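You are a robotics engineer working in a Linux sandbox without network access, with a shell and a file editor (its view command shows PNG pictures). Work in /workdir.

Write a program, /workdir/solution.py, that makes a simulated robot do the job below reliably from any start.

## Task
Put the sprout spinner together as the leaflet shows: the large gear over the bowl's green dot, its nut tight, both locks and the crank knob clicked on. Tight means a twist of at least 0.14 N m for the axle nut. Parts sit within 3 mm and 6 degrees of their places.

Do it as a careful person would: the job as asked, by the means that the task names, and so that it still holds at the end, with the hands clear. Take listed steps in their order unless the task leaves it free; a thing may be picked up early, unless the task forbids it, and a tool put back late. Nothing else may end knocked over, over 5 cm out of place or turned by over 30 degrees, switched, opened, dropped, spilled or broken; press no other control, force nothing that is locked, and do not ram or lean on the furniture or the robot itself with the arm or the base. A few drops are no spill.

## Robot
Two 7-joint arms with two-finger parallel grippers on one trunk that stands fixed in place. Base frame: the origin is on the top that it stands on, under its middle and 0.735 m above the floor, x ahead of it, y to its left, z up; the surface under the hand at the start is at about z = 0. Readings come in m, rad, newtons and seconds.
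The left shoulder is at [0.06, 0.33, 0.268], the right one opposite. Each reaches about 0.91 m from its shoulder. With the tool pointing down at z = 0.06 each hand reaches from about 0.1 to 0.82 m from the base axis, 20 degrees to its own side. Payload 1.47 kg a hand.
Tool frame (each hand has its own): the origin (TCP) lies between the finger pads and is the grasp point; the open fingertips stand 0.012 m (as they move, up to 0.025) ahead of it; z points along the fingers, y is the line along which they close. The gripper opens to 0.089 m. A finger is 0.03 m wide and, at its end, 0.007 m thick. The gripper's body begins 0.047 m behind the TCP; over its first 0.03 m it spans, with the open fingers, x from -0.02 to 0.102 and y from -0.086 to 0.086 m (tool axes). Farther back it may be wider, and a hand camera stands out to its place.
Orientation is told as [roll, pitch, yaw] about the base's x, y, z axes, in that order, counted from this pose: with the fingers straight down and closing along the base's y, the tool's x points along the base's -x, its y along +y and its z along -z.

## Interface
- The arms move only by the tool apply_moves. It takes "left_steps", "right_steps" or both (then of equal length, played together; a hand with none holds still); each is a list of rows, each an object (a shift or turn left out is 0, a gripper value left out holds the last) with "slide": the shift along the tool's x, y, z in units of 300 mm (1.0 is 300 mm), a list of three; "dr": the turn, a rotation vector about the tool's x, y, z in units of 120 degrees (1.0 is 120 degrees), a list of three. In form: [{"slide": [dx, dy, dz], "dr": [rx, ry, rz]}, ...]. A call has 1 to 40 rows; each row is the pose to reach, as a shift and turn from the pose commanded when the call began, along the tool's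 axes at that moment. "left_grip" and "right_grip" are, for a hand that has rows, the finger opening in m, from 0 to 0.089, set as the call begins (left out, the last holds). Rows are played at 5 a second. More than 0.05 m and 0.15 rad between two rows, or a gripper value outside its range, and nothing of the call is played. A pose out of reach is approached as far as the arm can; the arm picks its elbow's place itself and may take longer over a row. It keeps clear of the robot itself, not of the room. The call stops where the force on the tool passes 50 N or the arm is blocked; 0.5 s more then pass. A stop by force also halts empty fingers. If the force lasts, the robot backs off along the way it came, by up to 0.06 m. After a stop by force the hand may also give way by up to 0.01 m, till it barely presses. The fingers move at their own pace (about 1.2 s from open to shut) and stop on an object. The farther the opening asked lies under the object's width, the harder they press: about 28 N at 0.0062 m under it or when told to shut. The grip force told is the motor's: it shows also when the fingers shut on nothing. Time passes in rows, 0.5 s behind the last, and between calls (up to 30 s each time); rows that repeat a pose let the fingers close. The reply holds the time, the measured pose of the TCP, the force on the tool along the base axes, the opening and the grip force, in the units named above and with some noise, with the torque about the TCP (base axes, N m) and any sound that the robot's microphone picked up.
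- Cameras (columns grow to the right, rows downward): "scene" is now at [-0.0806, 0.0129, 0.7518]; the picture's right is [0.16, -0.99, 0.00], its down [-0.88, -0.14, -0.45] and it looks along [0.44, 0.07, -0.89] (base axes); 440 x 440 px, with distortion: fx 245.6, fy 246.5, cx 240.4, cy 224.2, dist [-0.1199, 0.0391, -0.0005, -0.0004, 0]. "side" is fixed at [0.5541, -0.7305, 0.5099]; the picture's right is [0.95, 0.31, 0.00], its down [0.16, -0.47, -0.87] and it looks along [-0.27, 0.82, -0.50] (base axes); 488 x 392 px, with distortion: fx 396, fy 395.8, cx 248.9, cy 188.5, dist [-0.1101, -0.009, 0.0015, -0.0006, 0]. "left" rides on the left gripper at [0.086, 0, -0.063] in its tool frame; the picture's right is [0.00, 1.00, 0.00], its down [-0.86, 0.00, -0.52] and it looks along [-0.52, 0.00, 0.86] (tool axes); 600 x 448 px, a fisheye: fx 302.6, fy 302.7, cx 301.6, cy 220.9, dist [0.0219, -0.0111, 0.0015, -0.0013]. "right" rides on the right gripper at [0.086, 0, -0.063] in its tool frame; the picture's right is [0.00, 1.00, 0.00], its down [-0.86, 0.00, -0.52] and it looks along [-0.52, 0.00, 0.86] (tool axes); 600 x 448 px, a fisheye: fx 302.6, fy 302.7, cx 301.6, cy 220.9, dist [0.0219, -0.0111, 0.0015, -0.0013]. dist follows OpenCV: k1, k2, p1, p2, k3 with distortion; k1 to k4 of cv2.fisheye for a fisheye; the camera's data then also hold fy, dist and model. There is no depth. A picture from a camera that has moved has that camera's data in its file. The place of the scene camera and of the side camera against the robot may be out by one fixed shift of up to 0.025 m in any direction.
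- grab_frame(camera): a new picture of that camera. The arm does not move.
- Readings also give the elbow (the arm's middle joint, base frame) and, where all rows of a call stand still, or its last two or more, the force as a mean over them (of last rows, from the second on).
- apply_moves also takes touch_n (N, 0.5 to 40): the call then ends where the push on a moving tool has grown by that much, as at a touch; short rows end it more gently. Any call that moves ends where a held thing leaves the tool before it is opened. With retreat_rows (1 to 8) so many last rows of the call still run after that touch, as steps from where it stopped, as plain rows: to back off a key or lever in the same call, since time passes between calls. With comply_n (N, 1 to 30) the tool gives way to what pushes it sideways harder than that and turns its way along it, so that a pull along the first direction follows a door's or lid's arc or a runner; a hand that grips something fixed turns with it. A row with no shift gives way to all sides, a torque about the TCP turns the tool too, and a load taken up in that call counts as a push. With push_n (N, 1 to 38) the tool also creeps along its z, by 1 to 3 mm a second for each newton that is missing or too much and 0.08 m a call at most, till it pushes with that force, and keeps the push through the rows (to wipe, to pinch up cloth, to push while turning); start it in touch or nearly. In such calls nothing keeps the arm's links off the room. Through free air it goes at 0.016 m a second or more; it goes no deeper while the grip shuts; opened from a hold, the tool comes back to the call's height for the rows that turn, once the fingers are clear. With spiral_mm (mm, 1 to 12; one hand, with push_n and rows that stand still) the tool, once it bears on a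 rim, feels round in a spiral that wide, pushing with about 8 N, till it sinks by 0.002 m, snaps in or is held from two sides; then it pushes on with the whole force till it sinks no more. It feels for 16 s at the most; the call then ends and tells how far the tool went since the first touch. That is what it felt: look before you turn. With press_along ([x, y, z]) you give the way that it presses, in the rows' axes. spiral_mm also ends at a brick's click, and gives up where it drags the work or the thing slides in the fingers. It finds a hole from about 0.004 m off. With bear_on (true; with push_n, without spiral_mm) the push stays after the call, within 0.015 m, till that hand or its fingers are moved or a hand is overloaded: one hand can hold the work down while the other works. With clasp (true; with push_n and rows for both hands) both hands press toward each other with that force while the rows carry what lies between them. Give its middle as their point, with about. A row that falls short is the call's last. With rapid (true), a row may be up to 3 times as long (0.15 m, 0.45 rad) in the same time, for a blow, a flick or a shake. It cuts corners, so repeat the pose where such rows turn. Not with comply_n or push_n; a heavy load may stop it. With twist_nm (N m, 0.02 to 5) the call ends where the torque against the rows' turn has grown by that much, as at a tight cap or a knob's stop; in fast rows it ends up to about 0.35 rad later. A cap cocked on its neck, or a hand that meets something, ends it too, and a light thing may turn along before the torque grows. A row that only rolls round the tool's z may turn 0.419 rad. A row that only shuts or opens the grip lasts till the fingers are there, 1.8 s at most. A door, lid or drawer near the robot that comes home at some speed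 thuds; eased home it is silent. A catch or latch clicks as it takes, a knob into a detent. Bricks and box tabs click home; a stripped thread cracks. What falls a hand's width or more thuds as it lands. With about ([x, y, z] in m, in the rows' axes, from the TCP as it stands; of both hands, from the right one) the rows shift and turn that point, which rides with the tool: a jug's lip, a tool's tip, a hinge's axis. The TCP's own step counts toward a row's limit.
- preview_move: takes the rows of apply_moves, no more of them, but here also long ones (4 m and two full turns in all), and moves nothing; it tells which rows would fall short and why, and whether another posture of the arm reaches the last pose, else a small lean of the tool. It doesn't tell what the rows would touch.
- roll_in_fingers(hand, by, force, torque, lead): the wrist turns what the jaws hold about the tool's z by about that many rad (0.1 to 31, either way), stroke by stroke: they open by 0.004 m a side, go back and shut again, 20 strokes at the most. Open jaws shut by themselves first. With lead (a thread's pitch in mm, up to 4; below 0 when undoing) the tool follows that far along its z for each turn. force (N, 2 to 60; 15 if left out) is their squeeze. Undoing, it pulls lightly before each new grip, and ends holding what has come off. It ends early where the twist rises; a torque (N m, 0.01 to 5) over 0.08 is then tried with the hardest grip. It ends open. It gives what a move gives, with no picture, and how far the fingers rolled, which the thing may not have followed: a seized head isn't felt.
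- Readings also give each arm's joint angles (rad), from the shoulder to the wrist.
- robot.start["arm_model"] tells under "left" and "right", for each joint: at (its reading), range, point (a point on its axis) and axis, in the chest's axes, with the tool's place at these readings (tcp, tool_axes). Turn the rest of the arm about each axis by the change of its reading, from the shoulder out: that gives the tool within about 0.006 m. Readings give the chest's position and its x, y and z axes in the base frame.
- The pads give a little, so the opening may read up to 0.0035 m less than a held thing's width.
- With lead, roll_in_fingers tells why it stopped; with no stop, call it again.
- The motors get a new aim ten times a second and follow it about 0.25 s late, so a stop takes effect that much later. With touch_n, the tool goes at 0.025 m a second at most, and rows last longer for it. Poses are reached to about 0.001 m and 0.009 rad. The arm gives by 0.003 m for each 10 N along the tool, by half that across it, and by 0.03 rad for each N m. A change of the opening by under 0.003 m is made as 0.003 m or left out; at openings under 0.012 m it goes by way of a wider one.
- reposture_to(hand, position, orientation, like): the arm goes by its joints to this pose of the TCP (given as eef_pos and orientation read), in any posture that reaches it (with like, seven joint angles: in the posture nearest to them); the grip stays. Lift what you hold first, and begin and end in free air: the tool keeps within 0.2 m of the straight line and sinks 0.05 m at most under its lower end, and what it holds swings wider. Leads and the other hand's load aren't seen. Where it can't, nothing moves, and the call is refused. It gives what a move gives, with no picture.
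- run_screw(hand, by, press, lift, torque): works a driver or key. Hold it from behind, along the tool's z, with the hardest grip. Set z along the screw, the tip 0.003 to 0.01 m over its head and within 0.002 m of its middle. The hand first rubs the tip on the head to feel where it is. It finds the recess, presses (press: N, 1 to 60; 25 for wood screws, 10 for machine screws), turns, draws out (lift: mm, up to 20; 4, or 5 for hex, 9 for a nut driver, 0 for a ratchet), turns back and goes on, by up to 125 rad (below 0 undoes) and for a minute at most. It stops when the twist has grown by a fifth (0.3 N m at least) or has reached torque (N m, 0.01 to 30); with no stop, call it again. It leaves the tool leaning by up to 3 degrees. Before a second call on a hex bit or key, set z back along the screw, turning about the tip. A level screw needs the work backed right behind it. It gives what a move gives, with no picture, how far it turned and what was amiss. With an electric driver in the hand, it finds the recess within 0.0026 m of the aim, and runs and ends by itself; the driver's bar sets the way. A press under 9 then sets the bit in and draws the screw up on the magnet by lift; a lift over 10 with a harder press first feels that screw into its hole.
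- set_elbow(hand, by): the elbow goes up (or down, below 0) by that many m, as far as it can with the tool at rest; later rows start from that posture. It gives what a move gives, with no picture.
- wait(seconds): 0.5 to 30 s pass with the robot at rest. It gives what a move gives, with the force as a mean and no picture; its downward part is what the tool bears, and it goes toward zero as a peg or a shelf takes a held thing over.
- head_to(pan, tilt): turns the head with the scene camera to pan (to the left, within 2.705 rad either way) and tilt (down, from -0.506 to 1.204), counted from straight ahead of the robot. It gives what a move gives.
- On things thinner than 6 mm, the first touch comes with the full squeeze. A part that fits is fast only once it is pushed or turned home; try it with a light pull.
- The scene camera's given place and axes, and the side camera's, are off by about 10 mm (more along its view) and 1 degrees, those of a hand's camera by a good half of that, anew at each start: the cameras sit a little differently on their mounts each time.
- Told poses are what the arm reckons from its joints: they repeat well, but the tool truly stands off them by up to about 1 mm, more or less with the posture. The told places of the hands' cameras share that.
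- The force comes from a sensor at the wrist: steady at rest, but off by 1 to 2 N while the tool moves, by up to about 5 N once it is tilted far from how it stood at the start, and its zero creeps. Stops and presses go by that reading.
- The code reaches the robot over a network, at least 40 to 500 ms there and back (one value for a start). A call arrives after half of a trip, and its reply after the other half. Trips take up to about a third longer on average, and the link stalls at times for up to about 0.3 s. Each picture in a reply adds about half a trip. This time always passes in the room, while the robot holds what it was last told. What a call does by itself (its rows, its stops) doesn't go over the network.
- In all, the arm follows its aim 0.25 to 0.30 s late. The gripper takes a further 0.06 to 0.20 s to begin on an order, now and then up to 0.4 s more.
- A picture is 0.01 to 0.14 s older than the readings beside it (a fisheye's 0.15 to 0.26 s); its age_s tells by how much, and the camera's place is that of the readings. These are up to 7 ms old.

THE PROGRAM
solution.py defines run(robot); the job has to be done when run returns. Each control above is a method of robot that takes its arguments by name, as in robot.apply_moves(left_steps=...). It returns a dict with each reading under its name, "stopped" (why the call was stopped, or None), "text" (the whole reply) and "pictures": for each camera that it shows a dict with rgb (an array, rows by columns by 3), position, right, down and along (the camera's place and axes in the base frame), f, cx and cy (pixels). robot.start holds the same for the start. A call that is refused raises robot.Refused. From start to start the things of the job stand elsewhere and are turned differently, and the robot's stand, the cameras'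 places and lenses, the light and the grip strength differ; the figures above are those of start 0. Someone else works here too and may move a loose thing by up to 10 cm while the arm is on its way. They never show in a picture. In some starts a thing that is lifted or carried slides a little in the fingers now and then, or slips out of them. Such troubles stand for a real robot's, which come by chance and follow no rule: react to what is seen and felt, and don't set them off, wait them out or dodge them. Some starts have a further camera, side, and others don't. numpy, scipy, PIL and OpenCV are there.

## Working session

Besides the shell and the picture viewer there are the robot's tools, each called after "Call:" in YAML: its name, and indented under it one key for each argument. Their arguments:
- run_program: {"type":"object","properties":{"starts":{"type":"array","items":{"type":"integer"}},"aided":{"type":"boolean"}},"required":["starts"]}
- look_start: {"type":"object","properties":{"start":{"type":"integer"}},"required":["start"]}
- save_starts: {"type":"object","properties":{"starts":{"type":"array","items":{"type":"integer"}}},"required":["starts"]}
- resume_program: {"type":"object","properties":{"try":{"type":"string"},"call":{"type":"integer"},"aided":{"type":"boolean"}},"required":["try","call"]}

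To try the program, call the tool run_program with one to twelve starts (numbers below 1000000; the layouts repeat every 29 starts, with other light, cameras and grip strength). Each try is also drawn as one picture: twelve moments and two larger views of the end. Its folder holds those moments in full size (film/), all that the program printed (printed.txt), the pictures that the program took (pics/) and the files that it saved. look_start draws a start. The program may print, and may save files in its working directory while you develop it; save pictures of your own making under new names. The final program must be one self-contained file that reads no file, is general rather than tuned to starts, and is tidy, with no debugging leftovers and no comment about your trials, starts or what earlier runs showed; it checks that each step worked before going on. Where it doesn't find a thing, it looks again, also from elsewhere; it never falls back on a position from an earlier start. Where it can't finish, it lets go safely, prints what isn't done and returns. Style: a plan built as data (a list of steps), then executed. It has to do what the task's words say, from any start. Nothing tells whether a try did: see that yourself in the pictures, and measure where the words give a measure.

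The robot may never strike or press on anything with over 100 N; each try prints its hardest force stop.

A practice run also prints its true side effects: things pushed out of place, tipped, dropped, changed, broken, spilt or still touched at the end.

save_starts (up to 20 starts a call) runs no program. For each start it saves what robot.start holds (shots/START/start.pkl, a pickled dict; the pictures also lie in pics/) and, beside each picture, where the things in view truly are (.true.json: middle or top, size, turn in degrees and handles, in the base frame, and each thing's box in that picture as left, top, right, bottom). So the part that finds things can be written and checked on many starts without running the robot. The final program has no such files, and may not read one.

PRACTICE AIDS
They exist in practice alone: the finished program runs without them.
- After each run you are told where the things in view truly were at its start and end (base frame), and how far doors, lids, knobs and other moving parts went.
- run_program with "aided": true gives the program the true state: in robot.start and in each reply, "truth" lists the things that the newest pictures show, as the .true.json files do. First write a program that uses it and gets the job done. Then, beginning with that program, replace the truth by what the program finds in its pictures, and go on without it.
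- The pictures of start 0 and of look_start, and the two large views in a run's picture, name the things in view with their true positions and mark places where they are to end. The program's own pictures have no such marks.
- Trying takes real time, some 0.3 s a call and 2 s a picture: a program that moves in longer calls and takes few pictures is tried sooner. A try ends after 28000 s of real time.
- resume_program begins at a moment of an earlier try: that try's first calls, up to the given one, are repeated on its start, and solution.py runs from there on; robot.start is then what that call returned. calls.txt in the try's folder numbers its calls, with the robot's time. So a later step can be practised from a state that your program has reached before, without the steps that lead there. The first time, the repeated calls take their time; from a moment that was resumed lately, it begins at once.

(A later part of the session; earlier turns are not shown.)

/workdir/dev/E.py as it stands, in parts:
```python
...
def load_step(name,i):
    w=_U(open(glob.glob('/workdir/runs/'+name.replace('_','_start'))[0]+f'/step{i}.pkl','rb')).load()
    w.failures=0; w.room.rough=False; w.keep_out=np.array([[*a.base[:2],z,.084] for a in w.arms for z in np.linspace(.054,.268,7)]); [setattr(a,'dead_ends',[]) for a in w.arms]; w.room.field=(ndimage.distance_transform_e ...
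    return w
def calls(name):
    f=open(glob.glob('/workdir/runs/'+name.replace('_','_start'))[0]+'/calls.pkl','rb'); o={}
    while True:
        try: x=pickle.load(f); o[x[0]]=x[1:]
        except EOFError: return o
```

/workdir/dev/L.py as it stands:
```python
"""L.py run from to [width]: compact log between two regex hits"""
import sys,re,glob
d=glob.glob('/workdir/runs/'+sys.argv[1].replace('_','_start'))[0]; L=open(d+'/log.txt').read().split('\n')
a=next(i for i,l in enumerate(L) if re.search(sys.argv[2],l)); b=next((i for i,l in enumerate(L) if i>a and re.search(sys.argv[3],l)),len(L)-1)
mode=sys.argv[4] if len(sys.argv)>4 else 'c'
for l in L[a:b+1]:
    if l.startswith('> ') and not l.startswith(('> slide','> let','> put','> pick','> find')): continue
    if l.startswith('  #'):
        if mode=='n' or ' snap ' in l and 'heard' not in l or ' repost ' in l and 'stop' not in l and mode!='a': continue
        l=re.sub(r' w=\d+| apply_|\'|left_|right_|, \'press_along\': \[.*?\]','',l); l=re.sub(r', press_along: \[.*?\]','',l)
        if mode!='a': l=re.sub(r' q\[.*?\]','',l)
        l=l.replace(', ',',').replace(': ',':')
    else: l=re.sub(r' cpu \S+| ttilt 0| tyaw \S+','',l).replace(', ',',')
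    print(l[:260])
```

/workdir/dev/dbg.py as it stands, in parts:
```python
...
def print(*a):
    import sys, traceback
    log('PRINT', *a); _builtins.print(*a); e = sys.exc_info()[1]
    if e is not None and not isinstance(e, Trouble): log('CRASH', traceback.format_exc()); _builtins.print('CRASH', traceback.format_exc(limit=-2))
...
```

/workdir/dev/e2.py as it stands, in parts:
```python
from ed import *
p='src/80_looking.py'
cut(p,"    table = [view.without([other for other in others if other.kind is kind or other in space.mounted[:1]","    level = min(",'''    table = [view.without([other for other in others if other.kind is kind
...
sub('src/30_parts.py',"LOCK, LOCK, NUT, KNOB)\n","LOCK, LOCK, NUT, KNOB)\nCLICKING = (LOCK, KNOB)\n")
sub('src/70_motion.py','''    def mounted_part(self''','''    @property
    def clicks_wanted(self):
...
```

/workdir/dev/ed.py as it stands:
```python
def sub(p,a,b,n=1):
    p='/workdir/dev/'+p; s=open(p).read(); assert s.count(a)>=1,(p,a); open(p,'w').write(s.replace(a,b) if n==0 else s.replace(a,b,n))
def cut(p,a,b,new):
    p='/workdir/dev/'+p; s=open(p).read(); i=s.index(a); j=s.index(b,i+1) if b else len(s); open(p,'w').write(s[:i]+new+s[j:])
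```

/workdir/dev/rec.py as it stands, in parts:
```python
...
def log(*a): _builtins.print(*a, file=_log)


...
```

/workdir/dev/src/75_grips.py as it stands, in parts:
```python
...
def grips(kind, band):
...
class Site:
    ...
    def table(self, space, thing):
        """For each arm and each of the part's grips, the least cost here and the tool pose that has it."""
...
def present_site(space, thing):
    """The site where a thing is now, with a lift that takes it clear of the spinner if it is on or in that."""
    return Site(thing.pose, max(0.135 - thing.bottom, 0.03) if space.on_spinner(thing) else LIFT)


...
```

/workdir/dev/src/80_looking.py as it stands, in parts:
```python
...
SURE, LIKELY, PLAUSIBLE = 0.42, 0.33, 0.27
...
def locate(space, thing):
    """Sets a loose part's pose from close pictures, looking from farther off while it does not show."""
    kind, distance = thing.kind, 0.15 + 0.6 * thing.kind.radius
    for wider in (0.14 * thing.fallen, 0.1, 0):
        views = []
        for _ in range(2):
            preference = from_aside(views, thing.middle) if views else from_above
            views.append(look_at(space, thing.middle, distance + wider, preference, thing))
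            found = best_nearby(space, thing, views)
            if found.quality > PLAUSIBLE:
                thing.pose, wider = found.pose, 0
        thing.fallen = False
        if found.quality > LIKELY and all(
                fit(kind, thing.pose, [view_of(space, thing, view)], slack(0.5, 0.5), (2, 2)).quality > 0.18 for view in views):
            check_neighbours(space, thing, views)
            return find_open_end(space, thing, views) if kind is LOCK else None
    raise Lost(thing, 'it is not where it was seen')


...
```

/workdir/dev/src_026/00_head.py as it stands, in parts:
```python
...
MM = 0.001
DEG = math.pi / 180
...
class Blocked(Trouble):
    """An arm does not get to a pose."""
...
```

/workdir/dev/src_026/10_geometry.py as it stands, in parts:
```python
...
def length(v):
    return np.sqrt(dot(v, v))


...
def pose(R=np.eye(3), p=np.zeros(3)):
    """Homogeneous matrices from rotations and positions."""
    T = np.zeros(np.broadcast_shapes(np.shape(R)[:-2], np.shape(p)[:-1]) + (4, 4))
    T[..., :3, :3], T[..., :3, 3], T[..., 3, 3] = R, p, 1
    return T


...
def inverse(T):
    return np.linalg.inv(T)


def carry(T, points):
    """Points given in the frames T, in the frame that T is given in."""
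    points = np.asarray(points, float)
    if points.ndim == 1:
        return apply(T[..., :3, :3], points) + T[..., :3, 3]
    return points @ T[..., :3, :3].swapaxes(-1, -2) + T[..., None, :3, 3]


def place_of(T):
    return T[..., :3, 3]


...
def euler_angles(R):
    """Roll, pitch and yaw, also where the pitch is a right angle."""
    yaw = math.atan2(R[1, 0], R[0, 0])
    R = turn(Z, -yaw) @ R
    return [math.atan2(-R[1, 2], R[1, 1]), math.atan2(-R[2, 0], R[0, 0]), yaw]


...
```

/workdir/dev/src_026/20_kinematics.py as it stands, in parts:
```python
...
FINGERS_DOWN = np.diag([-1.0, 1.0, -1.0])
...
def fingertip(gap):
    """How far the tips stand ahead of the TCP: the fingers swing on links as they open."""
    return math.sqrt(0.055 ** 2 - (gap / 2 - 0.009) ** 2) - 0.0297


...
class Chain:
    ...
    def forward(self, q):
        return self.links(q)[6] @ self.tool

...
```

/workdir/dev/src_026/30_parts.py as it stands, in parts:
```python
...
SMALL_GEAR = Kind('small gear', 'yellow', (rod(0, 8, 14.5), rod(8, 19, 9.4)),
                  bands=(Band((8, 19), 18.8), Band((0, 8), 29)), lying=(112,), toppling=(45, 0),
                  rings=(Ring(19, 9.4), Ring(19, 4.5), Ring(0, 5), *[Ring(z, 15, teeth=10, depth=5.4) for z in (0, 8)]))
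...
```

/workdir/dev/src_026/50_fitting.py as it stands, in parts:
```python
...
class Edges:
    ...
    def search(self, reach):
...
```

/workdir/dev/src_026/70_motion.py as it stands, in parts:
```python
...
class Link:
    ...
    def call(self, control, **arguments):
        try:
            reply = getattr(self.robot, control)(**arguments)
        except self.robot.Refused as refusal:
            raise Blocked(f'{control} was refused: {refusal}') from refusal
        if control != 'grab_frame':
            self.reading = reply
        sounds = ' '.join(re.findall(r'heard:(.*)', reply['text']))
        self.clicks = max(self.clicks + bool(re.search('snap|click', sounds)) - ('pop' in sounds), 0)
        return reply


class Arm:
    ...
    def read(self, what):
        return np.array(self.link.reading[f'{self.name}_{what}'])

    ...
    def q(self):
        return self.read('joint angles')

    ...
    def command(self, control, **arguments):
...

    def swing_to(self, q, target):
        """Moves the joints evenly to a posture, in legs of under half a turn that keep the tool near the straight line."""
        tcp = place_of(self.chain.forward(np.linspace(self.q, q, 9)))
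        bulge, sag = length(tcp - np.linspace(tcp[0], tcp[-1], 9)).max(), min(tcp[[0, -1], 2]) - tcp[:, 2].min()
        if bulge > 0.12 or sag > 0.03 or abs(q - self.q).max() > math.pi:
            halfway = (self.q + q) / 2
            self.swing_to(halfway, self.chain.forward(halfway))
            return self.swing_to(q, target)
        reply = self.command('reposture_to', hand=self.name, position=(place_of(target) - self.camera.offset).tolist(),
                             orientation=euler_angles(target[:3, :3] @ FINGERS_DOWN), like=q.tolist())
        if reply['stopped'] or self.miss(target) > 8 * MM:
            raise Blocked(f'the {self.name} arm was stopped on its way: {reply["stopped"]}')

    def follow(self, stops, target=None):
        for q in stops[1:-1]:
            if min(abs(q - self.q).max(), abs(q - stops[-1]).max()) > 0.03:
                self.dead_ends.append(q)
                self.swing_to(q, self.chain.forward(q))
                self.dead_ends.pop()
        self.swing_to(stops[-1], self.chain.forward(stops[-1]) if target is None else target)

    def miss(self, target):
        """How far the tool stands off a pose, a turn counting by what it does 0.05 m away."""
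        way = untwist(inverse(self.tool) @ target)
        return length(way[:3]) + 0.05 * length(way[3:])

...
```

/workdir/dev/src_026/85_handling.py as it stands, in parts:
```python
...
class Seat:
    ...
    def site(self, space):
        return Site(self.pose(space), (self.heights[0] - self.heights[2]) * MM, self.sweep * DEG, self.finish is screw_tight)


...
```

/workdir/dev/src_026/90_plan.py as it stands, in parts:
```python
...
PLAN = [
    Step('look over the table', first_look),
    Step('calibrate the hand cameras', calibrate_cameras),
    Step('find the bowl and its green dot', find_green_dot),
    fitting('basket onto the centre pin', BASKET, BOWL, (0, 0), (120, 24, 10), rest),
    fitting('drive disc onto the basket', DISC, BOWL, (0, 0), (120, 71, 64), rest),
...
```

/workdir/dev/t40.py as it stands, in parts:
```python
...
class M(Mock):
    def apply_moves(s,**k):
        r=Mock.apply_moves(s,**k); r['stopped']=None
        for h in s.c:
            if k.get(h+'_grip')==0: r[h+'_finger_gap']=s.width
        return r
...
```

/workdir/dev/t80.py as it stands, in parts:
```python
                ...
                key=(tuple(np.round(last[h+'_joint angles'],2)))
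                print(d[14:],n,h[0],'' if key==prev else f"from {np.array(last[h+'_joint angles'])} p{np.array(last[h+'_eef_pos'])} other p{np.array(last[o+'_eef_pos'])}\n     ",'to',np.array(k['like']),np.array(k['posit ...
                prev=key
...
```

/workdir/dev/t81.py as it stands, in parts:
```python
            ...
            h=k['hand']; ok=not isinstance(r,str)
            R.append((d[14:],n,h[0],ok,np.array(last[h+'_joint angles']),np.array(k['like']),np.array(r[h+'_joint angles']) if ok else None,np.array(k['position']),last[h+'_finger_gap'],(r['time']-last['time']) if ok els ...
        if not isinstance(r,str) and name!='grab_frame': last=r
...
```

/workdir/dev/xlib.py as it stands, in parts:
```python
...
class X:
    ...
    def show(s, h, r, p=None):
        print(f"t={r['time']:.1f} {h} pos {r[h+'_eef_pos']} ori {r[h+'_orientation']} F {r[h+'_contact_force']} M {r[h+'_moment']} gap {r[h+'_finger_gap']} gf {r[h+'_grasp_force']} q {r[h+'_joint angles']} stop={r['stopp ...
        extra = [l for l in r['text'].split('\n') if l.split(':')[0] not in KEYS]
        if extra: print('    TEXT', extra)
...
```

```bash
cd /workdir; python dev/L.py 026_24 "STEP 11" "STEP 12" a | cut -c1-260 | sed -n 20,75p
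```

```text
  #371 t=964.4 {steps:2} p[271.4,-342.3,41.3] F[0.2,-0.3,-0.1] M[0.06,0.01,-0.01] gap 30.8 q[-0.13,-0.3,-0.03,2.95,0.18,0.73,0.33]
  #372 t=965.8 {steps:2} p[272.2,-342.2,41.3] F[0.2,-0.1,-0.1] M[0.03,0.02,-0.01] gap 30.8 q[-0.13,-0.29,-0.02,2.94,0.17,0.73,0.35]
  #373 t=967.4 {steps:1,grip:0.0} p[272.3,-342.2,41.3] F[0.1,-0.3,0.0] M[0.04,0.0,-0.02] gap 18.7 q[-0.13,-0.29,-0.02,2.94,0.17,0.73,0.35]
  #374 t=970.8 {steps:12,touch_n:12} p[272.4,-342.4,91.8] F[0.2,-0.4,-0.4] M[0.07,0.02,-0.02] gap 18.7 q[-0.15,-0.49,-0.02,2.9,0.13,0.97,0.39]
< pick_up q 0.58 seen 1.00 knob mid[262.9,-334.2,70.0] tilt 90.0 yaw -36.8 ERR[-0.1,0.8,51.0] ttilt 90
  #375 t=972.4 repost {hand:right} p[271.9,-343.1,180.5] F[0.1,-0.1,-0.4] M[0.02,0.01,-0.01] gap 18.7 q[-0.16,-0.68,-0.02,2.74,0.11,1.32,0.43]
  #376 REFUSED reposture_to {hand:right} it found no way there; nothing moved
< travel TROUBLE reposture_to was refused: it found no way there; nothing moved
  #377 REFUSED reposture_to {hand:right} it found no way there; nothing moved
< travel TROUBLE reposture_to was refused: it found no way there; nothing moved
  #378 REFUSED reposture_to {hand:right} it found no way there; nothing moved
< travel TROUBLE reposture_to was refused: it found no way there; nothing moved
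  #379 REFUSED reposture_to {hand:right} it found no way there; nothing moved
< travel TROUBLE reposture_to was refused: it found no way there; nothing moved
< carry_to TROUBLE no arm gets to where it is needed
PRINT click the knob onto the crank pin: no arm gets to where it is needed
  #380 t=976.0 {steps:4,touch_n:12} p[272.0,-342.9,190.4] F[0.2,-0.2,-0.3] M[0.04,0.03,-0.02] gap 18.7 q[-0.16,-0.7,-0.02,2.72,0.11,1.36,0.43]
> put_down right
  #381 t=979.0 repost {hand:right} p[438.3,-259.7,91.0] F[0.4,-0.3,0.0] M[0.05,0.04,0.0] gap 18.7 q[0.04,0.06,0.05,2.38,0.26,0.88,0.7]
< check_hold q 0.28 seen 0.46 far 0.35 change [0.3,-0.0,0.3,-0.0,0.0,-0.0] knob mid[430.4,-250.2,68.9] tilt 89.9 yaw -44.9 ERR[0.4,0.8,-0.1] ttilt 90
  #383 t=982.8 {steps:10,touch_n:6} p[436.7,-259.8,48.1] F[0.3,-0.2,-0.2] M[0.04,0.04,0.0] gap 18.7 q[0.04,0.17,0.05,2.4,0.28,0.77,0.66]
  #384 t=986.1 {steps:15,touch_n:2} p[438.2,-259.9,41.3] F[0.3,-0.3,0.5] M[0.06,0.0,-0.02] gap 18.7 q[0.04,0.18,0.06,2.41,0.27,0.74,0.67] stopped in row 12 (right hand):the force on the tool changed by as much as was asked; the commanded pose now lies on the r
> let_go right
  #385 t=987.9 {steps:1,grip:0.031} p[438.2,-259.9,41.3] F[0.2,-0.2,0.1] M[0.02,0.02,-0.01] gap 30.8 q[0.04,0.18,0.06,2.41,0.27,0.74,0.67]
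  #386 t=991.7 {steps:14,touch_n:12} p[450.3,-271.3,104.4] F[0.2,-0.2,-0.2] M[0.03,0.02,-0.02] gap 30.8 q[0.03,0.07,0.03,2.33,0.23,0.93,0.69]
  #387 t=993.6 {steps:1,grip:0.0888} p[450.1,-271.2,104.1] F[0.2,-0.3,-0.1] M[0.05,0.02,-0.01] gap 88.4 q[0.03,0.07,0.03,2.33,0.23,0.93,0.69]
> find_crank_pin
  #388 t=996.3 repost {hand:left} p[228.7,-25.1,179.2] F[-0.1,-0.3,-0.1] M[0.05,0.01,0.03] gap 88.9 q[1.2,-0.25,0.05,2.48,-0.33,0.85,1.46]
   marks [0.6299999952316284,1.0499999523162842,3.7200000286102295]
   refine q 0.56 seen 0.81 large gear mid[225.0,-20.9,96.3] tilt 0.1 yaw -10.8 ERR[0.0,0.1,-1.2]
   marks [0.6299999952316284,1.0499999523162842,3.7200000286102295]
< find_crank_pin large gear mid[225.1,-20.9,96.3] tilt 0.0 yaw -10.8 ERR[0.1,0.1,-1.2]
  #390 t=999.1 repost {hand:right} p[403.6,-251.2,85.4] F[0.3,-0.5,0.2] M[0.09,0.03,0.01] gap 88.4 q[0.2,-0.24,0.03,2.87,-0.21,0.25,0.42]
< best_nearby q 0.54 knob mid[430.3,-250.7,19.5] tilt 90.0 yaw -43.6 ERR[0.3,0.3,0.5] ttilt 90
  #392 t=1002.2 repost {hand:right} p[430.6,-264.1,88.9] F[0.2,-0.4,-0.1] M[0.06,0.01,0.0] gap 88.4 q[0.12,-0.04,-0.06,2.53,0.41,0.72,1.14]
< best_nearby q 0.56 knob mid[429.9,-250.9,19.5] tilt 90.0 yaw -46.0 ERR[-0.1,0.1,0.5] ttilt 90
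< locate knob mid[429.9,-250.9,19.5] tilt 90.0 yaw -46.0 ERR[-0.1,0.1,0.5] ttilt 90
< next_move right a-60 u-8 d1.0 t30 SEAT
> pick_up knob right
  #394 t=1005.8 {steps:1,grip:0.031} p[430.5,-264.0,88.9] F[0.0,-0.2,-0.1] M[0.05,-0.01,-0.01] gap 30.8 q[0.12,-0.04,-0.06,2.53,0.41,0.72,1.13]
  #395 t=1009.0 repost {hand:right} p[354.5,-278.1,300.4] F[0.4,-0.2,-0.2] M[0.03,0.04,-0.01] gap 30.8 q[0.18,-0.62,-0.0,2.38,0.0,1.38,1.13]
  #396 t=1012.3 repost {hand:right} p[355.3,-289.1,299.7] F[0.1,-0.1,-0.1] M[0.02,0.02,-0.01] gap 30.8 q[0.16,-0.62,-0.02,2.39,-0.01,1.38,-0.78]
  #397 t=1015.6 repost {hand:right} p[357.5,-300.3,300.0] F[0.0,-0.3,-0.1] M[0.05,-0.01,-0.02] gap 30.8 q[0.14,-0.62,-0.03,2.39,-0.02,1.38,-2.7]
  #398 t=1017.7 repost {hand:right} p[457.8,-290.8,100.4] F[0.5,-0.3,0.0] M[0.03,0.06,0.01] gap 30.8 q[-0.06,0.22,-0.05,2.17,0.44,1.16,-2.73]
  #400 t=1021.7 {steps:12,touch_n:6} p[440.3,-268.9,54.9] F[0.0,-0.6,0.0] M[0.08,-0.01,-0.03] gap 30.8 q[-0.04,0.27,-0.01,2.26,0.49,1.02,-2.76]
  #401 t=1024.1 {steps:7,touch_n:6} p[438.4,-264.1,44.2] F[0.3,-0.4,-0.1] M[0.06,0.03,-0.01] gap 30.8 q[-0.09,0.29,0.05,2.28,0.49,0.97,-2.75]
  #402 t=1025.5 {steps:2} p[438.0,-264.2,44.5] F[0.4,-0.3,-0.2] M[0.05,0.05,0.0] gap 30.8 q[-0.09,0.29,0.05,2.27,0.48,0.99,-2.75]
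  #403 t=1026.9 {steps:2} p[438.0,-264.1,44.3] F[0.4,-0.3,-0.3] M[0.06,0.04,0.0] gap 30.8 q[-0.09,0.28,0.05,2.28,0.49,0.97,-2.75]
  #404 t=1028.6 {steps:1,grip:0.0} p[438.1,-264.1,44.5] F[0.6,-0.1,0.0] M[0.05,0.03,0.0] gap 18.7 q[-0.09,0.28,0.05,2.28,0.49,0.97,-2.75]
  #405 t=1031.8 {steps:11,touch_n:12} p[438.0,-263.5,94.5] F[0.3,-0.4,-0.3] M[0.07,0.03,-0.01] gap 18.7 q[-0.09,0.17,0.05,2.26,0.46,1.1,-2.7]
< pick_up q 0.77 seen 1.00 knob mid[429.7,-250.2,69.5] tilt 90.0 yaw -46.1 ERR[-0.3,0.8,50.5] ttilt 90
  #406 t=1034.8 repost {hand:left} p[433.1,175.3,373.0] F[0.2,-0.3,-0.1] M[0.06,0.03,0.02] gap 88.9 q[0.45,-0.28,0.04,1.93,-0.17,1.46,1.45]
  #407 t=1036.8 repost {hand:left} p[350.6,408.2,550.2] F[0.0,-0.8,-0.3] M[0.14,0.02,0.02] gap 88.9 q[-0.26,-0.3,-0.0,1.37,0.0,2.08,1.46]
  #408 t=1038.6 repost {hand:right} p[436.3,-264.0,330.0] F[0.4,-0.4,-0.4] M[0.08,0.06,-0.02] gap 18.7 q[-0.12,-0.08,0.03,1.87,0.4,1.71,-2.47]
  #409 t=1042.8 repost {hand:right} p[264.8,-6.6,329.6] F[-0.1,0.1,-0.1] M[0.0,-0.02,0.0] gap 18.7 q[0.93,0.59,0.02,1.1,0.11,2.49,0.14]
  #410 t=1044.4 repost {hand:right} p[264.8,-6.9,192.8] F[-0.1,0.3,-0.6] M[-0.05,0.01,0.01] gap 18.7 q[0.93,0.64,0.03,1.41,0.08,2.14,0.1]
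```

```bash
cd /workdir; cat > dev/t94.py <<'E'
import re,glob,collections
rows=collections.defaultdict(list)
for d in sorted(glob.glob('/workdir/runs/02[346]_start*')):
    L=open(d+'/log.txt').read(); name=d.split('/')[-1].replace('_start','_')
    for m in re.finditer(r'< next_move cpu \S+ (\w+) (SPARE )?a(\S+) u(\S+) d(\S+) t(\d+) (\w+)(.*?)(?=> next_move|=== STEP|\Z)',L,re.S):
        seg=m[8]; k=re.search(r'> pick_up (.*?) (left|right)',seg)
        if not k or not re.search(r'< pick_up cpu|slipped',seg): continue
        drop='slipped' in seg
        sl=[max(abs(x) for x in eval(c)[:3]) for c in re.findall(r'check_hold .*? change (\[.*?\])',seg)]
        rows[k[1]].append((float(m[5]),abs(int(m[4])),int(m[3]),name,drop,max(sl,default=0)))
for k,r in rows.items():
    print(k,len(r))
    c=collections.Counter((d,u) for d,u,*_ in r)
    print('   ',' '.join(f'd{d}u{u}:{n}' for (d,u),n in sorted(c.items())))
    print('    drops:',[(x[3],x[0],x[1],x[2]) for x in r if x[4]],' slides:',[(x[3],x[0],x[5]) for x in r if x[5]>2.4])
E
python dev/t94.py
```

```text
basket 37
    d3.5u4:14 d4.5u1:17 d5.0u11:6
    drops: [('024_13', 3.5, 4, 15)]  slides: [('023_10', 4.5, 3.3), ('023_23', 5.0, 5.8), ('024_23', 5.0, 11.4), ('024_23', 4.5, 2.7)]
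drive disc 34
    d10.0u0:1 d11.5u0:33
    drops: []  slides: [('023_10', 11.5, 4.4), ('023_22', 11.5, 2.7), ('024_9', 11.5, 4.7), ('026_33', 11.5, 19.6)]
lid 34
    d9.0u0:2 d11.0u0:32
    drops: []  slides: [('023_10', 11.0, 4.5), ('023_22', 11.0, 7.2), ('023_23', 11.0, 3.4), ('023_6', 9.0, 4.6), ('024_14', 11.0, 5.8), ('026_33', 11.0, 2.8)]
lock 77
    d-0.0u8:1 d0.5u11:1 d1.0u8:5 d1.5u6:3 d2.5u0:9 d2.5u7:3 d2.5u11:8 d3.0u12:1 d3.5u5:2 d4.0u0:1 d4.0u8:1 d4.0u11:1 d4.5u10:14 d5.5u8:3 d5.5u11:2 d6.0u0:21 d7.0u0:1
    drops: [('023_2', 7.0, 0, 0), ('023_22', 1.5, 6, 120)]  slides: []
small gear 33
    d1.5u3:2 d2.5u1:1 d2.5u7:3 d3.0u6:1 d3.0u12:1 d4.0u3:2 d4.5u5:17 d4.5u7:6
    drops: []  slides: [('024_18', 4.5, 3.8)]
large gear 42
    d0.5u14:1 d1.0u0:5 d1.0u12:5 d1.0u13:11 d1.5u12:7 d1.5u13:8 d2.0u0:3 d2.0u14:1 d3.5u11:1
    drops: [('023_10', 1.5, 13, 30), ('023_5', 1.0, 13, -38), ('024_23', 1.0, 13, -38), ('024_5', 1.0, 13, 37), ('026_21', 1.5, 13, -30), ('026_21', 1.0, 12, 22)]  slides: [('024_5', 1.5, 5.3), ('024_5', 1.5, 6.1)]
nut 45
    d1.5u1:1 d2.0u8:1 d3.0u3:1 d3.0u11:2 d3.5u11:1 d4.5u7:2 d5.5u6:3 d7.0u0:4 d10.0u0:2 d11.5u0:28
    drops: []  slides: [('024_13', 7.0, 2.6)]
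knob 37
    d1.0u8:2 d2.0u11:1 d2.5u7:3 d3.0u9:4 d3.5u3:13 d4.0u9:9 d5.0u0:3 d11.5u10:2
    drops: [('024_14', 3.0, 9, -45), ('024_6', 2.5, 7, 105)]  slides: [('023_10', 5.0, 3.9), ('023_23', 3.5, 5.6), ('024_2', 3.0, 2.6), ('026_29', 3.5, 4.1)]
```

```bash
cd /workdir/dev; cat > t95.py <<'E'
from E import *
for d in sorted(glob.glob('/workdir/runs/02[46]_start*')):
    name=os.path.basename(d).replace('_start','_'); c=calls(name); last=None
    for n,(ctl,k,r) in c.items():
        if isinstance(r,str):
            h=k.get('hand'); q=np.array(last[h+'_joint angles']); 
            print(name,n,h,'from',np.round(last[h+'_eef_pos'],2),q.round(2),'to',np.round(k['position'],2),np.round(k['like'],2),'gap',last[h+'_finger_gap'], 'other',np.round(last[('left' if h=='right' else 'right')+'_eef_pos'],2))
        elif ctl!='grab_frame': last=r
E
python t95.py 2>&1 | cut -c1-260
```

```text
024_13 422 right from [ 0.3  -0.27  0.19] [-0.38 -0.43 -0.    2.67  0.65  1.47  0.4 ] to [ 0.26 -0.15  0.25] [-0.44 -0.58  0.    3.09  1.3   1.77  0.61] gap 0.0183 other [0.36 0.33 0.55]
024_18 339 right from [ 0.27 -0.14  0.19] [-0.31 -0.19 -0.02  3.03  1.36  1.63  0.29] to [ 0.27 -0.14  0.25] [-0.36 -0.57  0.    3.08  1.37  1.71  0.61] gap 0.0187 other [0.42 0.12 0.36]
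024_18 340 right from [ 0.27 -0.14  0.19] [-0.31 -0.19 -0.02  3.03  1.36  1.63  0.29] to [ 0.27 -0.14  0.25] [-0.36 -0.57  0.    3.08  1.37  1.71  0.61] gap 0.0187 other [0.42 0.12 0.36]
024_18 341 right from [ 0.27 -0.14  0.19] [-0.31 -0.19 -0.02  3.03  1.36  1.63  0.29] to [ 0.27 -0.14  0.25] [-0.36 -0.57  0.    3.08  1.37  1.71  0.61] gap 0.0187 other [0.42 0.12 0.36]
024_18 342 right from [ 0.27 -0.14  0.19] [-0.31 -0.19 -0.02  3.03  1.36  1.63  0.29] to [ 0.27 -0.14  0.25] [-0.36 -0.57  0.    3.08  1.37  1.71  0.61] gap 0.0187 other [0.42 0.12 0.36]
024_18 345 right from [ 0.27 -0.14  0.2 ] [-0.31 -0.25 -0.02  3.04  1.36  1.64  0.34] to [ 0.27 -0.14  0.25] [-0.36 -0.57  0.    3.08  1.37  1.71  0.61] gap 0.0187 other [0.48 0.33 0.36]
024_18 346 right from [ 0.27 -0.14  0.2 ] [-0.31 -0.25 -0.02  3.04  1.36  1.64  0.34] to [ 0.27 -0.14  0.25] [-0.35 -0.57  0.    3.08  1.37  1.71  0.61] gap 0.0187 other [0.48 0.33 0.36]
024_18 347 right from [ 0.27 -0.14  0.2 ] [-0.31 -0.25 -0.02  3.04  1.36  1.64  0.34] to [ 0.27 -0.14  0.25] [-0.35 -0.57  0.    3.08  1.37  1.71  0.61] gap 0.0187 other [0.48 0.33 0.36]
024_18 348 right from [ 0.27 -0.14  0.2 ] [-0.31 -0.25 -0.02  3.04  1.36  1.64  0.34] to [ 0.27 -0.14  0.25] [-0.35 -0.57  0.    3.08  1.37  1.71  0.61] gap 0.0187 other [0.48 0.33 0.36]
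024_23 329 left from [0.25 0.02 0.09] [ 0.96 -0.1   0.08  2.6   0.01  0.64  1.8 ] to [ 0.25 -0.09  0.18] [ 0.6   0.58  0.    1.96  1.23  1.8  -2.58] gap 0.0176 other [ 0.48 -0.33  0.36]
024_23 330 left from [0.25 0.02 0.09] [ 0.96 -0.1   0.08  2.6   0.01  0.64  1.8 ] to [ 0.25 -0.09  0.18] [ 0.6   0.58  0.    1.96  1.23  1.8  -2.58] gap 0.0176 other [ 0.48 -0.33  0.36]
024_23 331 left from [0.25 0.02 0.09] [ 0.96 -0.1   0.08  2.6   0.01  0.64  1.8 ] to [ 0.25 -0.09  0.18] [ 0.6   0.58  0.    1.96  1.23  1.8  -2.58] gap 0.0176 other [ 0.48 -0.33  0.36]
024_23 332 left from [0.25 0.02 0.09] [ 0.96 -0.1   0.08  2.6   0.01  0.64  1.8 ] to [ 0.25 -0.09  0.18] [ 0.58  0.42  0.    2.23  1.42  1.65 -2.66] gap 0.0176 other [ 0.48 -0.33  0.36]
024_5 300 right from [ 0.16 -0.43  0.25] [-0.47 -0.8   0.03  2.62 -0.19  1.78  2.71] to [ 0.21 -0.23  0.25] [ 0.11 -0.61  0.    2.55  0.34  1.76 -2.6 ] gap 0.0745 other [0.47 0.22 0.36]
024_5 301 right from [ 0.16 -0.43  0.25] [-0.47 -0.8   0.03  2.62 -0.19  1.78  2.71] to [ 0.21 -0.23  0.18] [ 0.03 -0.62  0.    2.77  0.41  1.52 -2.56] gap 0.0745 other [0.47 0.22 0.36]
024_5 302 right from [ 0.16 -0.43  0.25] [-0.47 -0.8   0.03  2.62 -0.19  1.78  2.71] to [ 0.21 -0.23  0.18] [ 0.22 -0.46  0.    2.65  0.28  1.55 -2.77] gap 0.0745 other [0.47 0.22 0.36]
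024_5 303 right from [ 0.16 -0.43  0.25] [-0.47 -0.8   0.03  2.62 -0.19  1.78  2.71] to [ 0.21 -0.23  0.18] [ 0.03 -0.62  0.    2.77  0.41  1.52 -2.56] gap 0.0745 other [0.47 0.22 0.36]
024_6 566 right from [ 0.3  -0.4   0.34] [-0.03 -1.24  0.01  2.71 -0.34  1.25  0.71] to [ 0.17 -0.27  0.08] [ 0.91 -0.56  0.    3.02 -0.26  1.18  2.82] gap 0.0883 other [0.31 0.02 0.18]
024_8 279 right from [ 0.11 -0.47  0.18] [-0.94 -0.67  0.01  2.76 -0.17  1.57  2.69] to [ 0.28 -0.23  0.18] [ 0.07 -0.3   0.    2.53  0.37  1.48 -2.65] gap 0.0744 other [0.35 0.25 0.55]
024_8 280 right from [ 0.11 -0.47  0.18] [-0.94 -0.67  0.01  2.76 -0.17  1.57  2.69] to [ 0.28 -0.23  0.18] [ 0.07 -0.3   0.    2.53  0.37  1.48 -2.65] gap 0.0744 other [0.35 0.25 0.55]
024_8 281 right from [ 0.11 -0.47  0.18] [-0.94 -0.67  0.01  2.76 -0.17  1.57  2.69] to [ 0.28 -0.23  0.18] [ 0.15 -0.24  0.    2.46  0.29  1.52 -2.76] gap 0.0744 other [0.35 0.25 0.55]
024_8 282 right from [ 0.11 -0.47  0.18] [-0.94 -0.67  0.01  2.76 -0.17  1.57  2.69] to [ 0.28 -0.23  0.18] [ 0.07 -0.3   0.    2.53  0.37  1.48 -2.65] gap 0.0744 other [0.35 0.25 0.55]
026_24 376 right from [ 0.27 -0.34  0.18] [-0.16 -0.68 -0.02  2.74  0.11  1.32  0.43] to [ 0.26 -0.04  0.19] [ 0.27 -0.    0.    2.57  1.16  1.52 -2.6 ] gap 0.0187 other [0.48 0.33 0.36]
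026_24 377 right from [ 0.27 -0.34  0.18] [-0.16 -0.68 -0.02  2.74  0.11  1.32  0.43] to [ 0.26 -0.04  0.19] [ 0.27 -0.    0.    2.57  1.16  1.52 -2.6 ] gap 0.0187 other [0.48 0.33 0.36]
026_24 378 right from [ 0.27 -0.34  0.18] [-0.16 -0.68 -0.02  2.74  0.11  1.32  0.43] to [ 0.26 -0.04  0.19] [ 0.27 -0.    0.    2.57  1.16  1.52 -2.6 ] gap 0.0187 other [0.48 0.33 0.36]
026_24 379 right from [ 0.27 -0.34  0.18] [-0.16 -0.68 -0.02  2.74  0.11  1.32  0.43] to [ 0.26 -0.04  0.19] [ 0.27 -0.    0.    2.57  1.16  1.52 -2.6 ] gap 0.0187 other [0.48 0.33 0.36]
```

```bash
cd /workdir/dev; cat > e1.py <<'E'
from ed import *
cut('src/70_motion.py',"    def swing_to(","    def follow(",'''    def reposture(self, q, target):
        """Has the robot take the arm to a posture in one go, and tells whether it agreed to."""
        try:
            reply = self.command('reposture_to', hand=self.name, position=(place_of(target) - self.camera.offset).tolist(),
                                 orientation=euler_angles(target[:3, :3] @ FINGERS_DOWN), like=q.tolist())
        except Blocked:
            return False
        if reply['stopped'] or self.miss(target) > 8 * MM:
            raise Blocked(f'the {self.name} arm was stopped on its way: {reply["stopped"]}')
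        return True

    def swing_to(self, q, target):
        """Moves the joints evenly to a posture, in shorter legs where the tool would stray far or the robot refuses."""
        tcp, leg = place_of(self.chain.forward(np.linspace(self.q, q, 9))), abs(q - self.q).max()
        bulge, sag = length(tcp - np.linspace(tcp[0], tcp[-1], 9)).max(), min(tcp[[0, -1], 2]) - tcp[:, 2].min()
        if bulge < 0.12 and sag < 0.03 and leg < math.pi:
            if self.reposture(q, target):
                return
            if leg < 1:
                raise Blocked(f'the robot finds no way for the {self.name} arm')
        halfway = (self.q + q) / 2
        self.swing_to(halfway, self.chain.forward(halfway))
        self.swing_to(q, target)

''')
E
python e1.py; python L.py 026_21 "STEP 11" "STEP 12" n | cut -c1-200 | head -40; grep -n "snap" ../runs/026_start21/log.txt | sed -n '/#4[2-7]/p' | tr '\n' ' '
```

```text
=== STEP 11 click the knob onto the crank pin call 394 t=980
> find_crank_pin
   marks [1.149999976158142,1.5,4.179999828338623]
   refine q 0.64 seen 0.83 large gear mid[293.0,-123.4,96.8] tilt 0.1 yaw -112.8 ERR[-0.0,-0.4,-0.7]
   marks [1.149999976158142,1.5,4.179999828338623]
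< find_crank_pin large gear mid[292.9,-123.4,96.8] tilt 0.0 yaw -112.8 ERR[-0.1,-0.4,-0.7]
< best_nearby q 0.35 knob mid[231.7,-267.5,9.5] tilt 90.0 yaw 153.7 ERR[-0.3,-0.5,-0.5] ttilt 90
< best_nearby q 0.32 knob mid[231.8,-266.6,9.5] tilt 90.0 yaw 153.5 ERR[-0.2,0.4,-0.5] ttilt 90
< best_nearby q 0.32 knob mid[231.2,-268.2,9.5] tilt 90.0 yaw 153.4 ERR[-0.8,-1.2,-0.5] ttilt 90
< best_nearby q 0.26 knob mid[232.3,-266.4,11.8] tilt 97.1 yaw 148.2 ERR[0.3,0.6,1.8] ttilt 90
< best_nearby q 0.35 knob mid[231.2,-267.5,9.5] tilt 90.0 yaw 153.2 ERR[-0.8,-0.5,-0.5] ttilt 90
< best_nearby q 0.30 knob mid[231.7,-266.2,8.8] tilt 88.6 yaw 150.4 ERR[-0.3,0.8,-1.2] ttilt 90
< locate TROUBLE the knob is lost: it is not where it was seen
PRINT click the knob onto the crank pin: the knob is lost: it is not where it was seen
< chart_table 
     bowl mid[340.6,-115.8,42.8] tilt 0.0 yaw -79.7 ERR[-0.4,-0.8,-0.5]
     basket mid[340.6,-115.8,40.0] tilt 0.0 yaw -75.5 ERR[-0.4,-0.8,0.0]
     lid mid[340.6,-115.8,100.1] tilt 0.0 yaw -80.0 ERR[-0.4,-0.8,0.1]
     drive disc mid[340.6,-115.8,74.0] tilt 0.0 yaw -110.3 ERR[-0.4,-0.8,0.0]
     small gear mid[340.6,-115.8,99.5] tilt 0.0 yaw 12.6 ERR[-0.4,-0.8,-0.5]
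     lock mid[324.6,-25.2,100.5] tilt 0.0 yaw -64.8 ERR[-0.4,-1.2,-0.5]
     lock mid[356.6,-206.4,100.5] tilt 0.0 yaw -16.3 ERR[-0.4,-1.4,-0.5]
     nut mid[293.3,-124.1,117.5] tilt 0.0 yaw -68.1 ERR[-0.7,-1.1,-0.5]
     large gear mid[292.9,-123.4,96.8] tilt 0.0 yaw -112.8 ERR[-0.1,-0.4,-0.7]
     knob mid[227.1,-271.8,19.5] tilt 90.0 yaw 174.6 ERR[-4.9,-4.8,9.5] ttilt 90
> find_crank_pin
   marks [1.309999942779541,1.4299999475479126,4.179999828338623]
   refine q 0.64 seen 0.82 large gear mid[292.9,-123.3,96.7] tilt 0.0 yaw -112.7 ERR[-0.1,-0.3,-0.8]
   marks [1.309999942779541,1.4299999475479126,4.179999828338623]
< find_crank_pin large gear mid[293.0,-123.3,96.7] tilt 0.0 yaw -112.7 ERR[-0.0,-0.3,-0.8]
< best_nearby q 0.37 knob mid[231.7,-267.3,9.5] tilt 90.0 yaw 153.3 ERR[-0.3,-0.3,-0.5] ttilt 90
< best_nearby q 0.40 knob mid[231.7,-267.6,9.5] tilt 90.0 yaw 153.5 ERR[-0.3,-0.6,-0.5] ttilt 90
< locate knob mid[231.7,-267.6,9.5] tilt 90.0 yaw 153.5 ERR[-0.3,-0.6,-0.5] ttilt 90
< next_move TROUBLE no grip on the knob leads to its seat
PRINT click the knob onto the crank pin: no grip on the knob leads to its seat
> find_crank_pin
   marks [1.1699999570846558,1.1799999475479126,4.150000095367432]
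   refine q 0.65 seen 0.83 large gear mid[293.3,-123.3,96.7] tilt 0.1 yaw -112.7 ERR[0.3,-0.3,-0.8]
   marks [1.1699999570846558,1.1799999475479126,4.150000095367432]
< find_crank_pin large gear mid[293.3,-123.4,96.7] tilt 0.0 yaw -112.7 ERR[0.3,-0.4,-0.8]
86:  #44 snap left locate 91:  #47 snap right locate 713:  #424 snap right locate 721:  #426 snap left photograph_table 723:  #428 snap left photograph_table 726:  #431 snap right photograph_table 728:  #433 snap right photograph_table 730:  #435 snap right photograph_table 745:  #437 snap left find_crank_pin 754:  #441 snap left locate 761:  #446 snap right locate 772:  #449 snap left find_crank_pin 781:  #453 snap left locate 789:  #459 snap right locate 801:  #464 snap left pick_up 814:  #474 snap left put_down 
```

```bash
cd /workdir; cat > dev/t96.py <<'E'
import re,glob,collections,numpy as np
rows=collections.defaultdict(list)
for d in sorted(glob.glob('/workdir/runs/02[346]_start*')):
    L=open(d+'/log.txt').read(); name=d.split('/')[-1].replace('_start','_')
    for m in re.finditer(r'< best_nearby cpu \S+ q (\S+) (.*?) mid\[.*?\] tilt (\S+) yaw \S+ ERR(\[.*?\]) ttilt (\S+)',L):
        e=np.array(eval(m[4])); bad=np.hypot(*e[:2])>3.5 or abs(e[2])>3.5 or (min(abs(float(m[3])-float(m[5])),abs(180-float(m[3])-float(m[5])) if m[2]=='lock' else 99)>12)
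        rows[m[2]].append((float(m[1]),bad,name,e.round().tolist(),m[3],m[5]))
for k,r in rows.items():
    g=np.array([x[0] for x in r if not x[1]]); print(k,len(g),'good pct',np.percentile(g,[0,2,5,10,50]).round(2),'bad:',[(x[0],x[2],x[3],x[4],x[5]) for x in sorted(r,reverse=True) if x[1] and x[0]>.24][:9])
E
python dev/t96.py | cut -c1-900
```

```text
bowl 92 good pct [0.38 0.52 0.55 0.56 0.61] bad: []
basket 74 good pct [0.25 0.27 0.39 0.45 0.56] bad: []
drive disc 82 good pct [0.41 0.52 0.63 0.64 0.72] bad: []
lid 70 good pct [0.35 0.42 0.44 0.48 0.6 ] bad: []
lock 157 good pct [0.38 0.42 0.46 0.5  0.62] bad: [(0.64, '023_2', [0.0, -0.0, 7.0], '2.1', '0'), (0.54, '026_41', [-1.0, -2.0, 10.0], '90.0', '87'), (0.45, '023_22', [0.0, 0.0, -1.0], '80.5', '134'), (0.43, '023_2', [-0.0, -0.0, 4.0], '3.2', '0'), (0.42, '023_2', [-21.0, -10.0, -48.0], '90.0', '82'), (0.41, '024_22', [-0.0, 1.0, 0.0], '78.1', '134'), (0.38, '023_2', [1.0, -2.0, -46.0], '90.0', '82'), (0.36, '023_2', [-0.0, -2.0, -60.0], '90.0', '82'), (0.36, '023_2', [-1.0, -6.0, -58.0], '90.0', '82')]
small gear 83 good pct [0.35 0.43 0.47 0.53 0.6 ] bad: [(0.53, '023_9', [0.0, -13.0, -0.0], '0.0', '0'), (0.35, '023_9', [0.0, -14.0, -0.0], '0.0', '0'), (0.32, '026_32', [1.0, 1.0, 6.0], '112.0', '41')]
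large gear 99 good pct [0.21 0.22 0.27 0.34 0.57] bad: [(0.63, '024_5', [-1.0, 0.0, 12.0], '0.0', '177'), (0.63, '024_16', [10.0, -4.0, -0.0], '0.0', '0'), (0.52, '024_5', [-1.0, -0.0, 12.0], '0.0', '177'), (0.52, '024_5', [-3.0, 2.0, 4.0], '0.0', '168'), (0.48, '024_5', [-0.0, 1.0, 12.0], '0.0', '177'), (0.47, '024_5', [-2.0, 2.0, 10.0], '11.0', '168'), (0.46, '024_5', [-2.0, 1.0, 10.0], '11.4', '168'), (0.4, '024_16', [25.0, -9.0, -0.0], '0.0', '0'), (0.36, '024_5', [-2.0, 2.0, 4.0], '0.0', '168')]
nut 90 good pct [0.23 0.39 0.42 0.47 0.6 ] bad: [(0.36, '023_9', [378.0, 473.0, -0.0], '75.6', '0'), (0.36, '023_9', [378.0, 473.0, -2.0], '82.1', '0'), (0.35, '023_9', [378.0, 472.0, -1.0], '75.7', '0'), (0.35, '023_9', [377.0, 472.0, -0.0], '75.6', '0'), (0.35, '023_9', [377.0, 472.0, -1.0], '75.8', '0'), (0.34, '023_9', [377.0, 473.0, -1.0], '90.0', '0'), (0.32, '023_9', [377.0, 473.0, -1.0], '90.0', '0'), (0.31, '023_9', [378.0, 474.0, -1.0], '81.7', '0'), (0.31, '023_9', [378.0, 470.0, -1.0], '65.0', '0')]
knob 120 good pct [0.22 0.27 0.32 0.35 0.52] bad: [(0.51, '023_6', [-1.0, -0.0, 4.0], '108.0', '104'), (0.5, '023_23', [1.0, -0.0, -5.0], '5.3', '0'), (0.48, '023_6', [-0.0, 0.0, 4.0], '107.6', '104'), (0.47, '023_6', [-4.0, -1.0, 7.0], '132.3', '104'), (0.47, '023_6', [-5.0, -2.0, 7.0], '133.5', '104'), (0.41, '024_6', [-6.0, -4.0, 10.0], '149.6', '104')]
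```

```bash
cd /workdir/dev; cat > e1.py <<'E'
from ed import *
p='src/80_looking.py'
sub(p,'''    """Sets a loose part's pose from close pictures, looking from farther off while it does not show."""
    kind, distance = thing.kind, 0.15 + 0.6 * thing.kind.radius
''','''    """Sets a loose part's pose from close pictures, looking from farther off while it does not show."""
    kind, distance = thing.kind, 0.15 + 0.6 * thing.kind.radius
    needed = PLAUSIBLE if kind.colour == 'black' or space.failures > 3 else LIKELY
''')
sub(p,"        if found.quality > LIKELY and all(\n","        if found.quality > needed and all(\n")
E
python e1.py; (timeout 560 python t40.py 0 1 2 3 4 5 6 7 > /tmp/a.txt 2>&1 &) ; timeout 560 python t40.py 9 11 12 16 17 22 23 > /tmp/b.txt 2>&1; sleep 20; cat /tmp/a.txt /tmp/b.txt | grep -v -i "gimbal\|getattr" | sed 's/baske.*small/small/' | cut -c1-330
```

```text
0 sim 381 cpu 34 small:r a15 u3 d3 t15 | large:l a0 u-0 d1 t0 | nut:r a0 u-0 d12 t0 | knob:r a-120 u9 d4 t30 RELAY90 [9s] | knob:r a-30 u-11 d6 t60 setbacks 0
1 sim 361 cpu 20 small:l a15 u3 d2 t15 | large:r a-23 u13 d1 t22 | nut:r a-30 u0 d7 t30 RELAY0 [6s] | nut:r a-0 u0 d12 t0 | knob:r a60 u9 d4 t30 setbacks 0
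2 sim 446 cpu 34 small:r a-15 u-3 d2 t16 | large:l a30 u-13 d1 t21 | nut:r a-135 u-11 d3 t45 RELAY115 [12s] | nut:l a60 u1 d3 t30 RELAY0 [4s] | nut:l a-0 u0 d12 t0 | knob:l a-90 u-0 d4 t10 setbacks 0
3 sim 384 cpu 22 small:r a-15 u-6 d3 t15 | large:r a37 u-13 d1 t27 | nut:r a-30 u-0 d7 t30 RELAY0 [5s] | nut:l a0 u-0 d12 t0 | knob:r a-45 u-9 d3 t45 setbacks 0
4 sim 389 cpu 22 small:l a15 u4 d2 t15 | large:r a38 u-13 d1 t29 | nut:r a-15 u-0 d10 t15 RELAY0 [5s] | nut:l a0 u-0 d12 t0 | knob:r a60 u9 d4 t30 setbacks 0
5 sim 363 cpu 17 small:l a15 u3 d2 t15 | large:r a-38 u13 d1 t29 | nut:r a-0 u0 d12 t0 | knob:r a75 u7 d3 t18 setbacks 0
6 sim 481 cpu 33 small:l a-15 u-6 d3 t15 | large:r a-22 u12 d1 t22 | nut:r a-30 u-7 d5 t30 RELAY0 [4s] | nut:r a-0 u0 d12 t0 | knob:l* a135 u-11 d2 t34 RELAY90 [4s] | knob:r a60 u9 d4 t30 setbacks 0
7 sim 337 cpu 13 small:l a-15 u-6 d3 t15 | large:r a15 u-12 d1 t10 | nut:l a-0 u-0 d11 t2 | knob:r a60 u9 d4 t30 setbacks 0
9 sim 384 cpu 34 small:r a-30 u12 d3 t30 | large:r a-37 u13 d1 t28 | nut:r a-30 u-0 d7 t30 RELAY0 [7s] | nut:l a-0 u0 d12 t0 | knob:r a-60 u-9 d4 t30 [5s] setbacks 0
11 sim 390 cpu 21 small:l a15 u3 d2 t9 | large:r a-8 u9 d2 t7 | nut:r a-15 u-8 d10 t15 RELAY0 [5s] | nut:l a-0 u-0 d12 t0 | knob:l a-60 u-9 d4 t30 setbacks 0
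12 sim 363 cpu 21 small:l a-30 u12 d3 t29 | large:l a-15 u12 d1 t15 | nut:l a-0 u0 d12 t0 | knob:l a-75 u-3 d3 t15 setbacks 0
16 sim 430 cpu 30 small:r a-15 u-3 d2 t15 | large:r a-30 u13 d2 t23 | nut:r a-120 u-11 d4 t60 RELAY115 [10s] | nut:r a60 u-1 d1 t30 RELAY0 [3s] | nut:r a-0 u-0 d12 t0 | knob:r a-30 u-11 d6 t60 setbacks 0
17 sim 414 cpu 27 small:l a15 u4 d2 t15 | large:r a0 u-0 d1 t0 | nut:r a-30 u-0 d7 t30 RELAY0 [5s] | nut:l a-0 u0 d12 t0 | knob:r a-120 u9 d4 t17 RELAY90 [5s] | knob:r a-75 u-3 d4 t15 setbacks 0
22 sim 447 cpu 34 small:l a15 u4 d2 t15 | large:r a0 u0 d1 t0 | nut:r a-30 u-8 d2 t30 RELAY0 [5s] | nut:l a-0 u0 d12 t0 | knob:r a-60 u-8 d1 t32 setbacks 0
23 sim 351 cpu 20 small:l a15 u4 d3 t15 | large:r a-37 u13 d1 t26 | nut:r a-0 u0 d12 t1 | knob:r a-105 u3 d4 t15 RELAY90 [5s] | knob:r a-30 u-11 d6 t60 setbacks 0
```

```bash
cd /workdir/dev; cat > t97.py <<'E'
from E import *
for name in sys.argv[1:]:
    w=load_step(name,8); seat=PLAN[8].arguments[0]; th=next(t for t in w.loose if t.kind is SMALL_GEAR); b=SMALL_GEAR.bands[0]
    T,c=grips(SMALL_GEAR,b); here=present_site(w,th).table(w,th)[0]; there=seat.site(w).table(w,th)[0]
    for i,g in enumerate(T):
        a=round(math.atan2(-(g[:3,2]@np.cross(g[:3,1],Z)),-g[2,2])/DEG); cc=carry(inverse(g),np.array([*b.at,np.mean(b.z)])*MM)
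        if 0<=a<=45: print(name,a,f'u{cc[0]*1000:.0f} d{(fingertip(b.shut)-cc[2])*1000:.1f} hold {c[i]:.2f}',here[:,i].round(2),there[:,i].round(2))
E
python t97.py 026_29 026_33 2>&1 | cut -c1-200
```

```text
Traceback (most recent call last):
  File "/workdir/dev/t97.py", line 3, in <module>
    w=load_step(name,8); seat=PLAN[8].arguments[0]; th=next(t for t in w.loose if t.kind is SMALL_GEAR); b=SMALL_GEAR.bands[0]
  File "/workdir/dev/E.py", line 42, in load_step
    w=_U(open(glob.glob('/workdir/runs/'+name.replace('_','_start'))[0]+f'/step{i}.pkl','rb')).load()
  File "/workdir/dev/E.py", line 40, in find_class
    def find_class(s,m,n): return globals()[n] if n in ('Workspace','Link','Arm','Chain','Camera','Thing','Kind','Solid','Room','View') else super().find_class(m,n)
                                                                                                                                             ~~~~~~~~~~~~~~~~~~^^^^^
ModuleNotFoundError: No module named '<run_path>'
```

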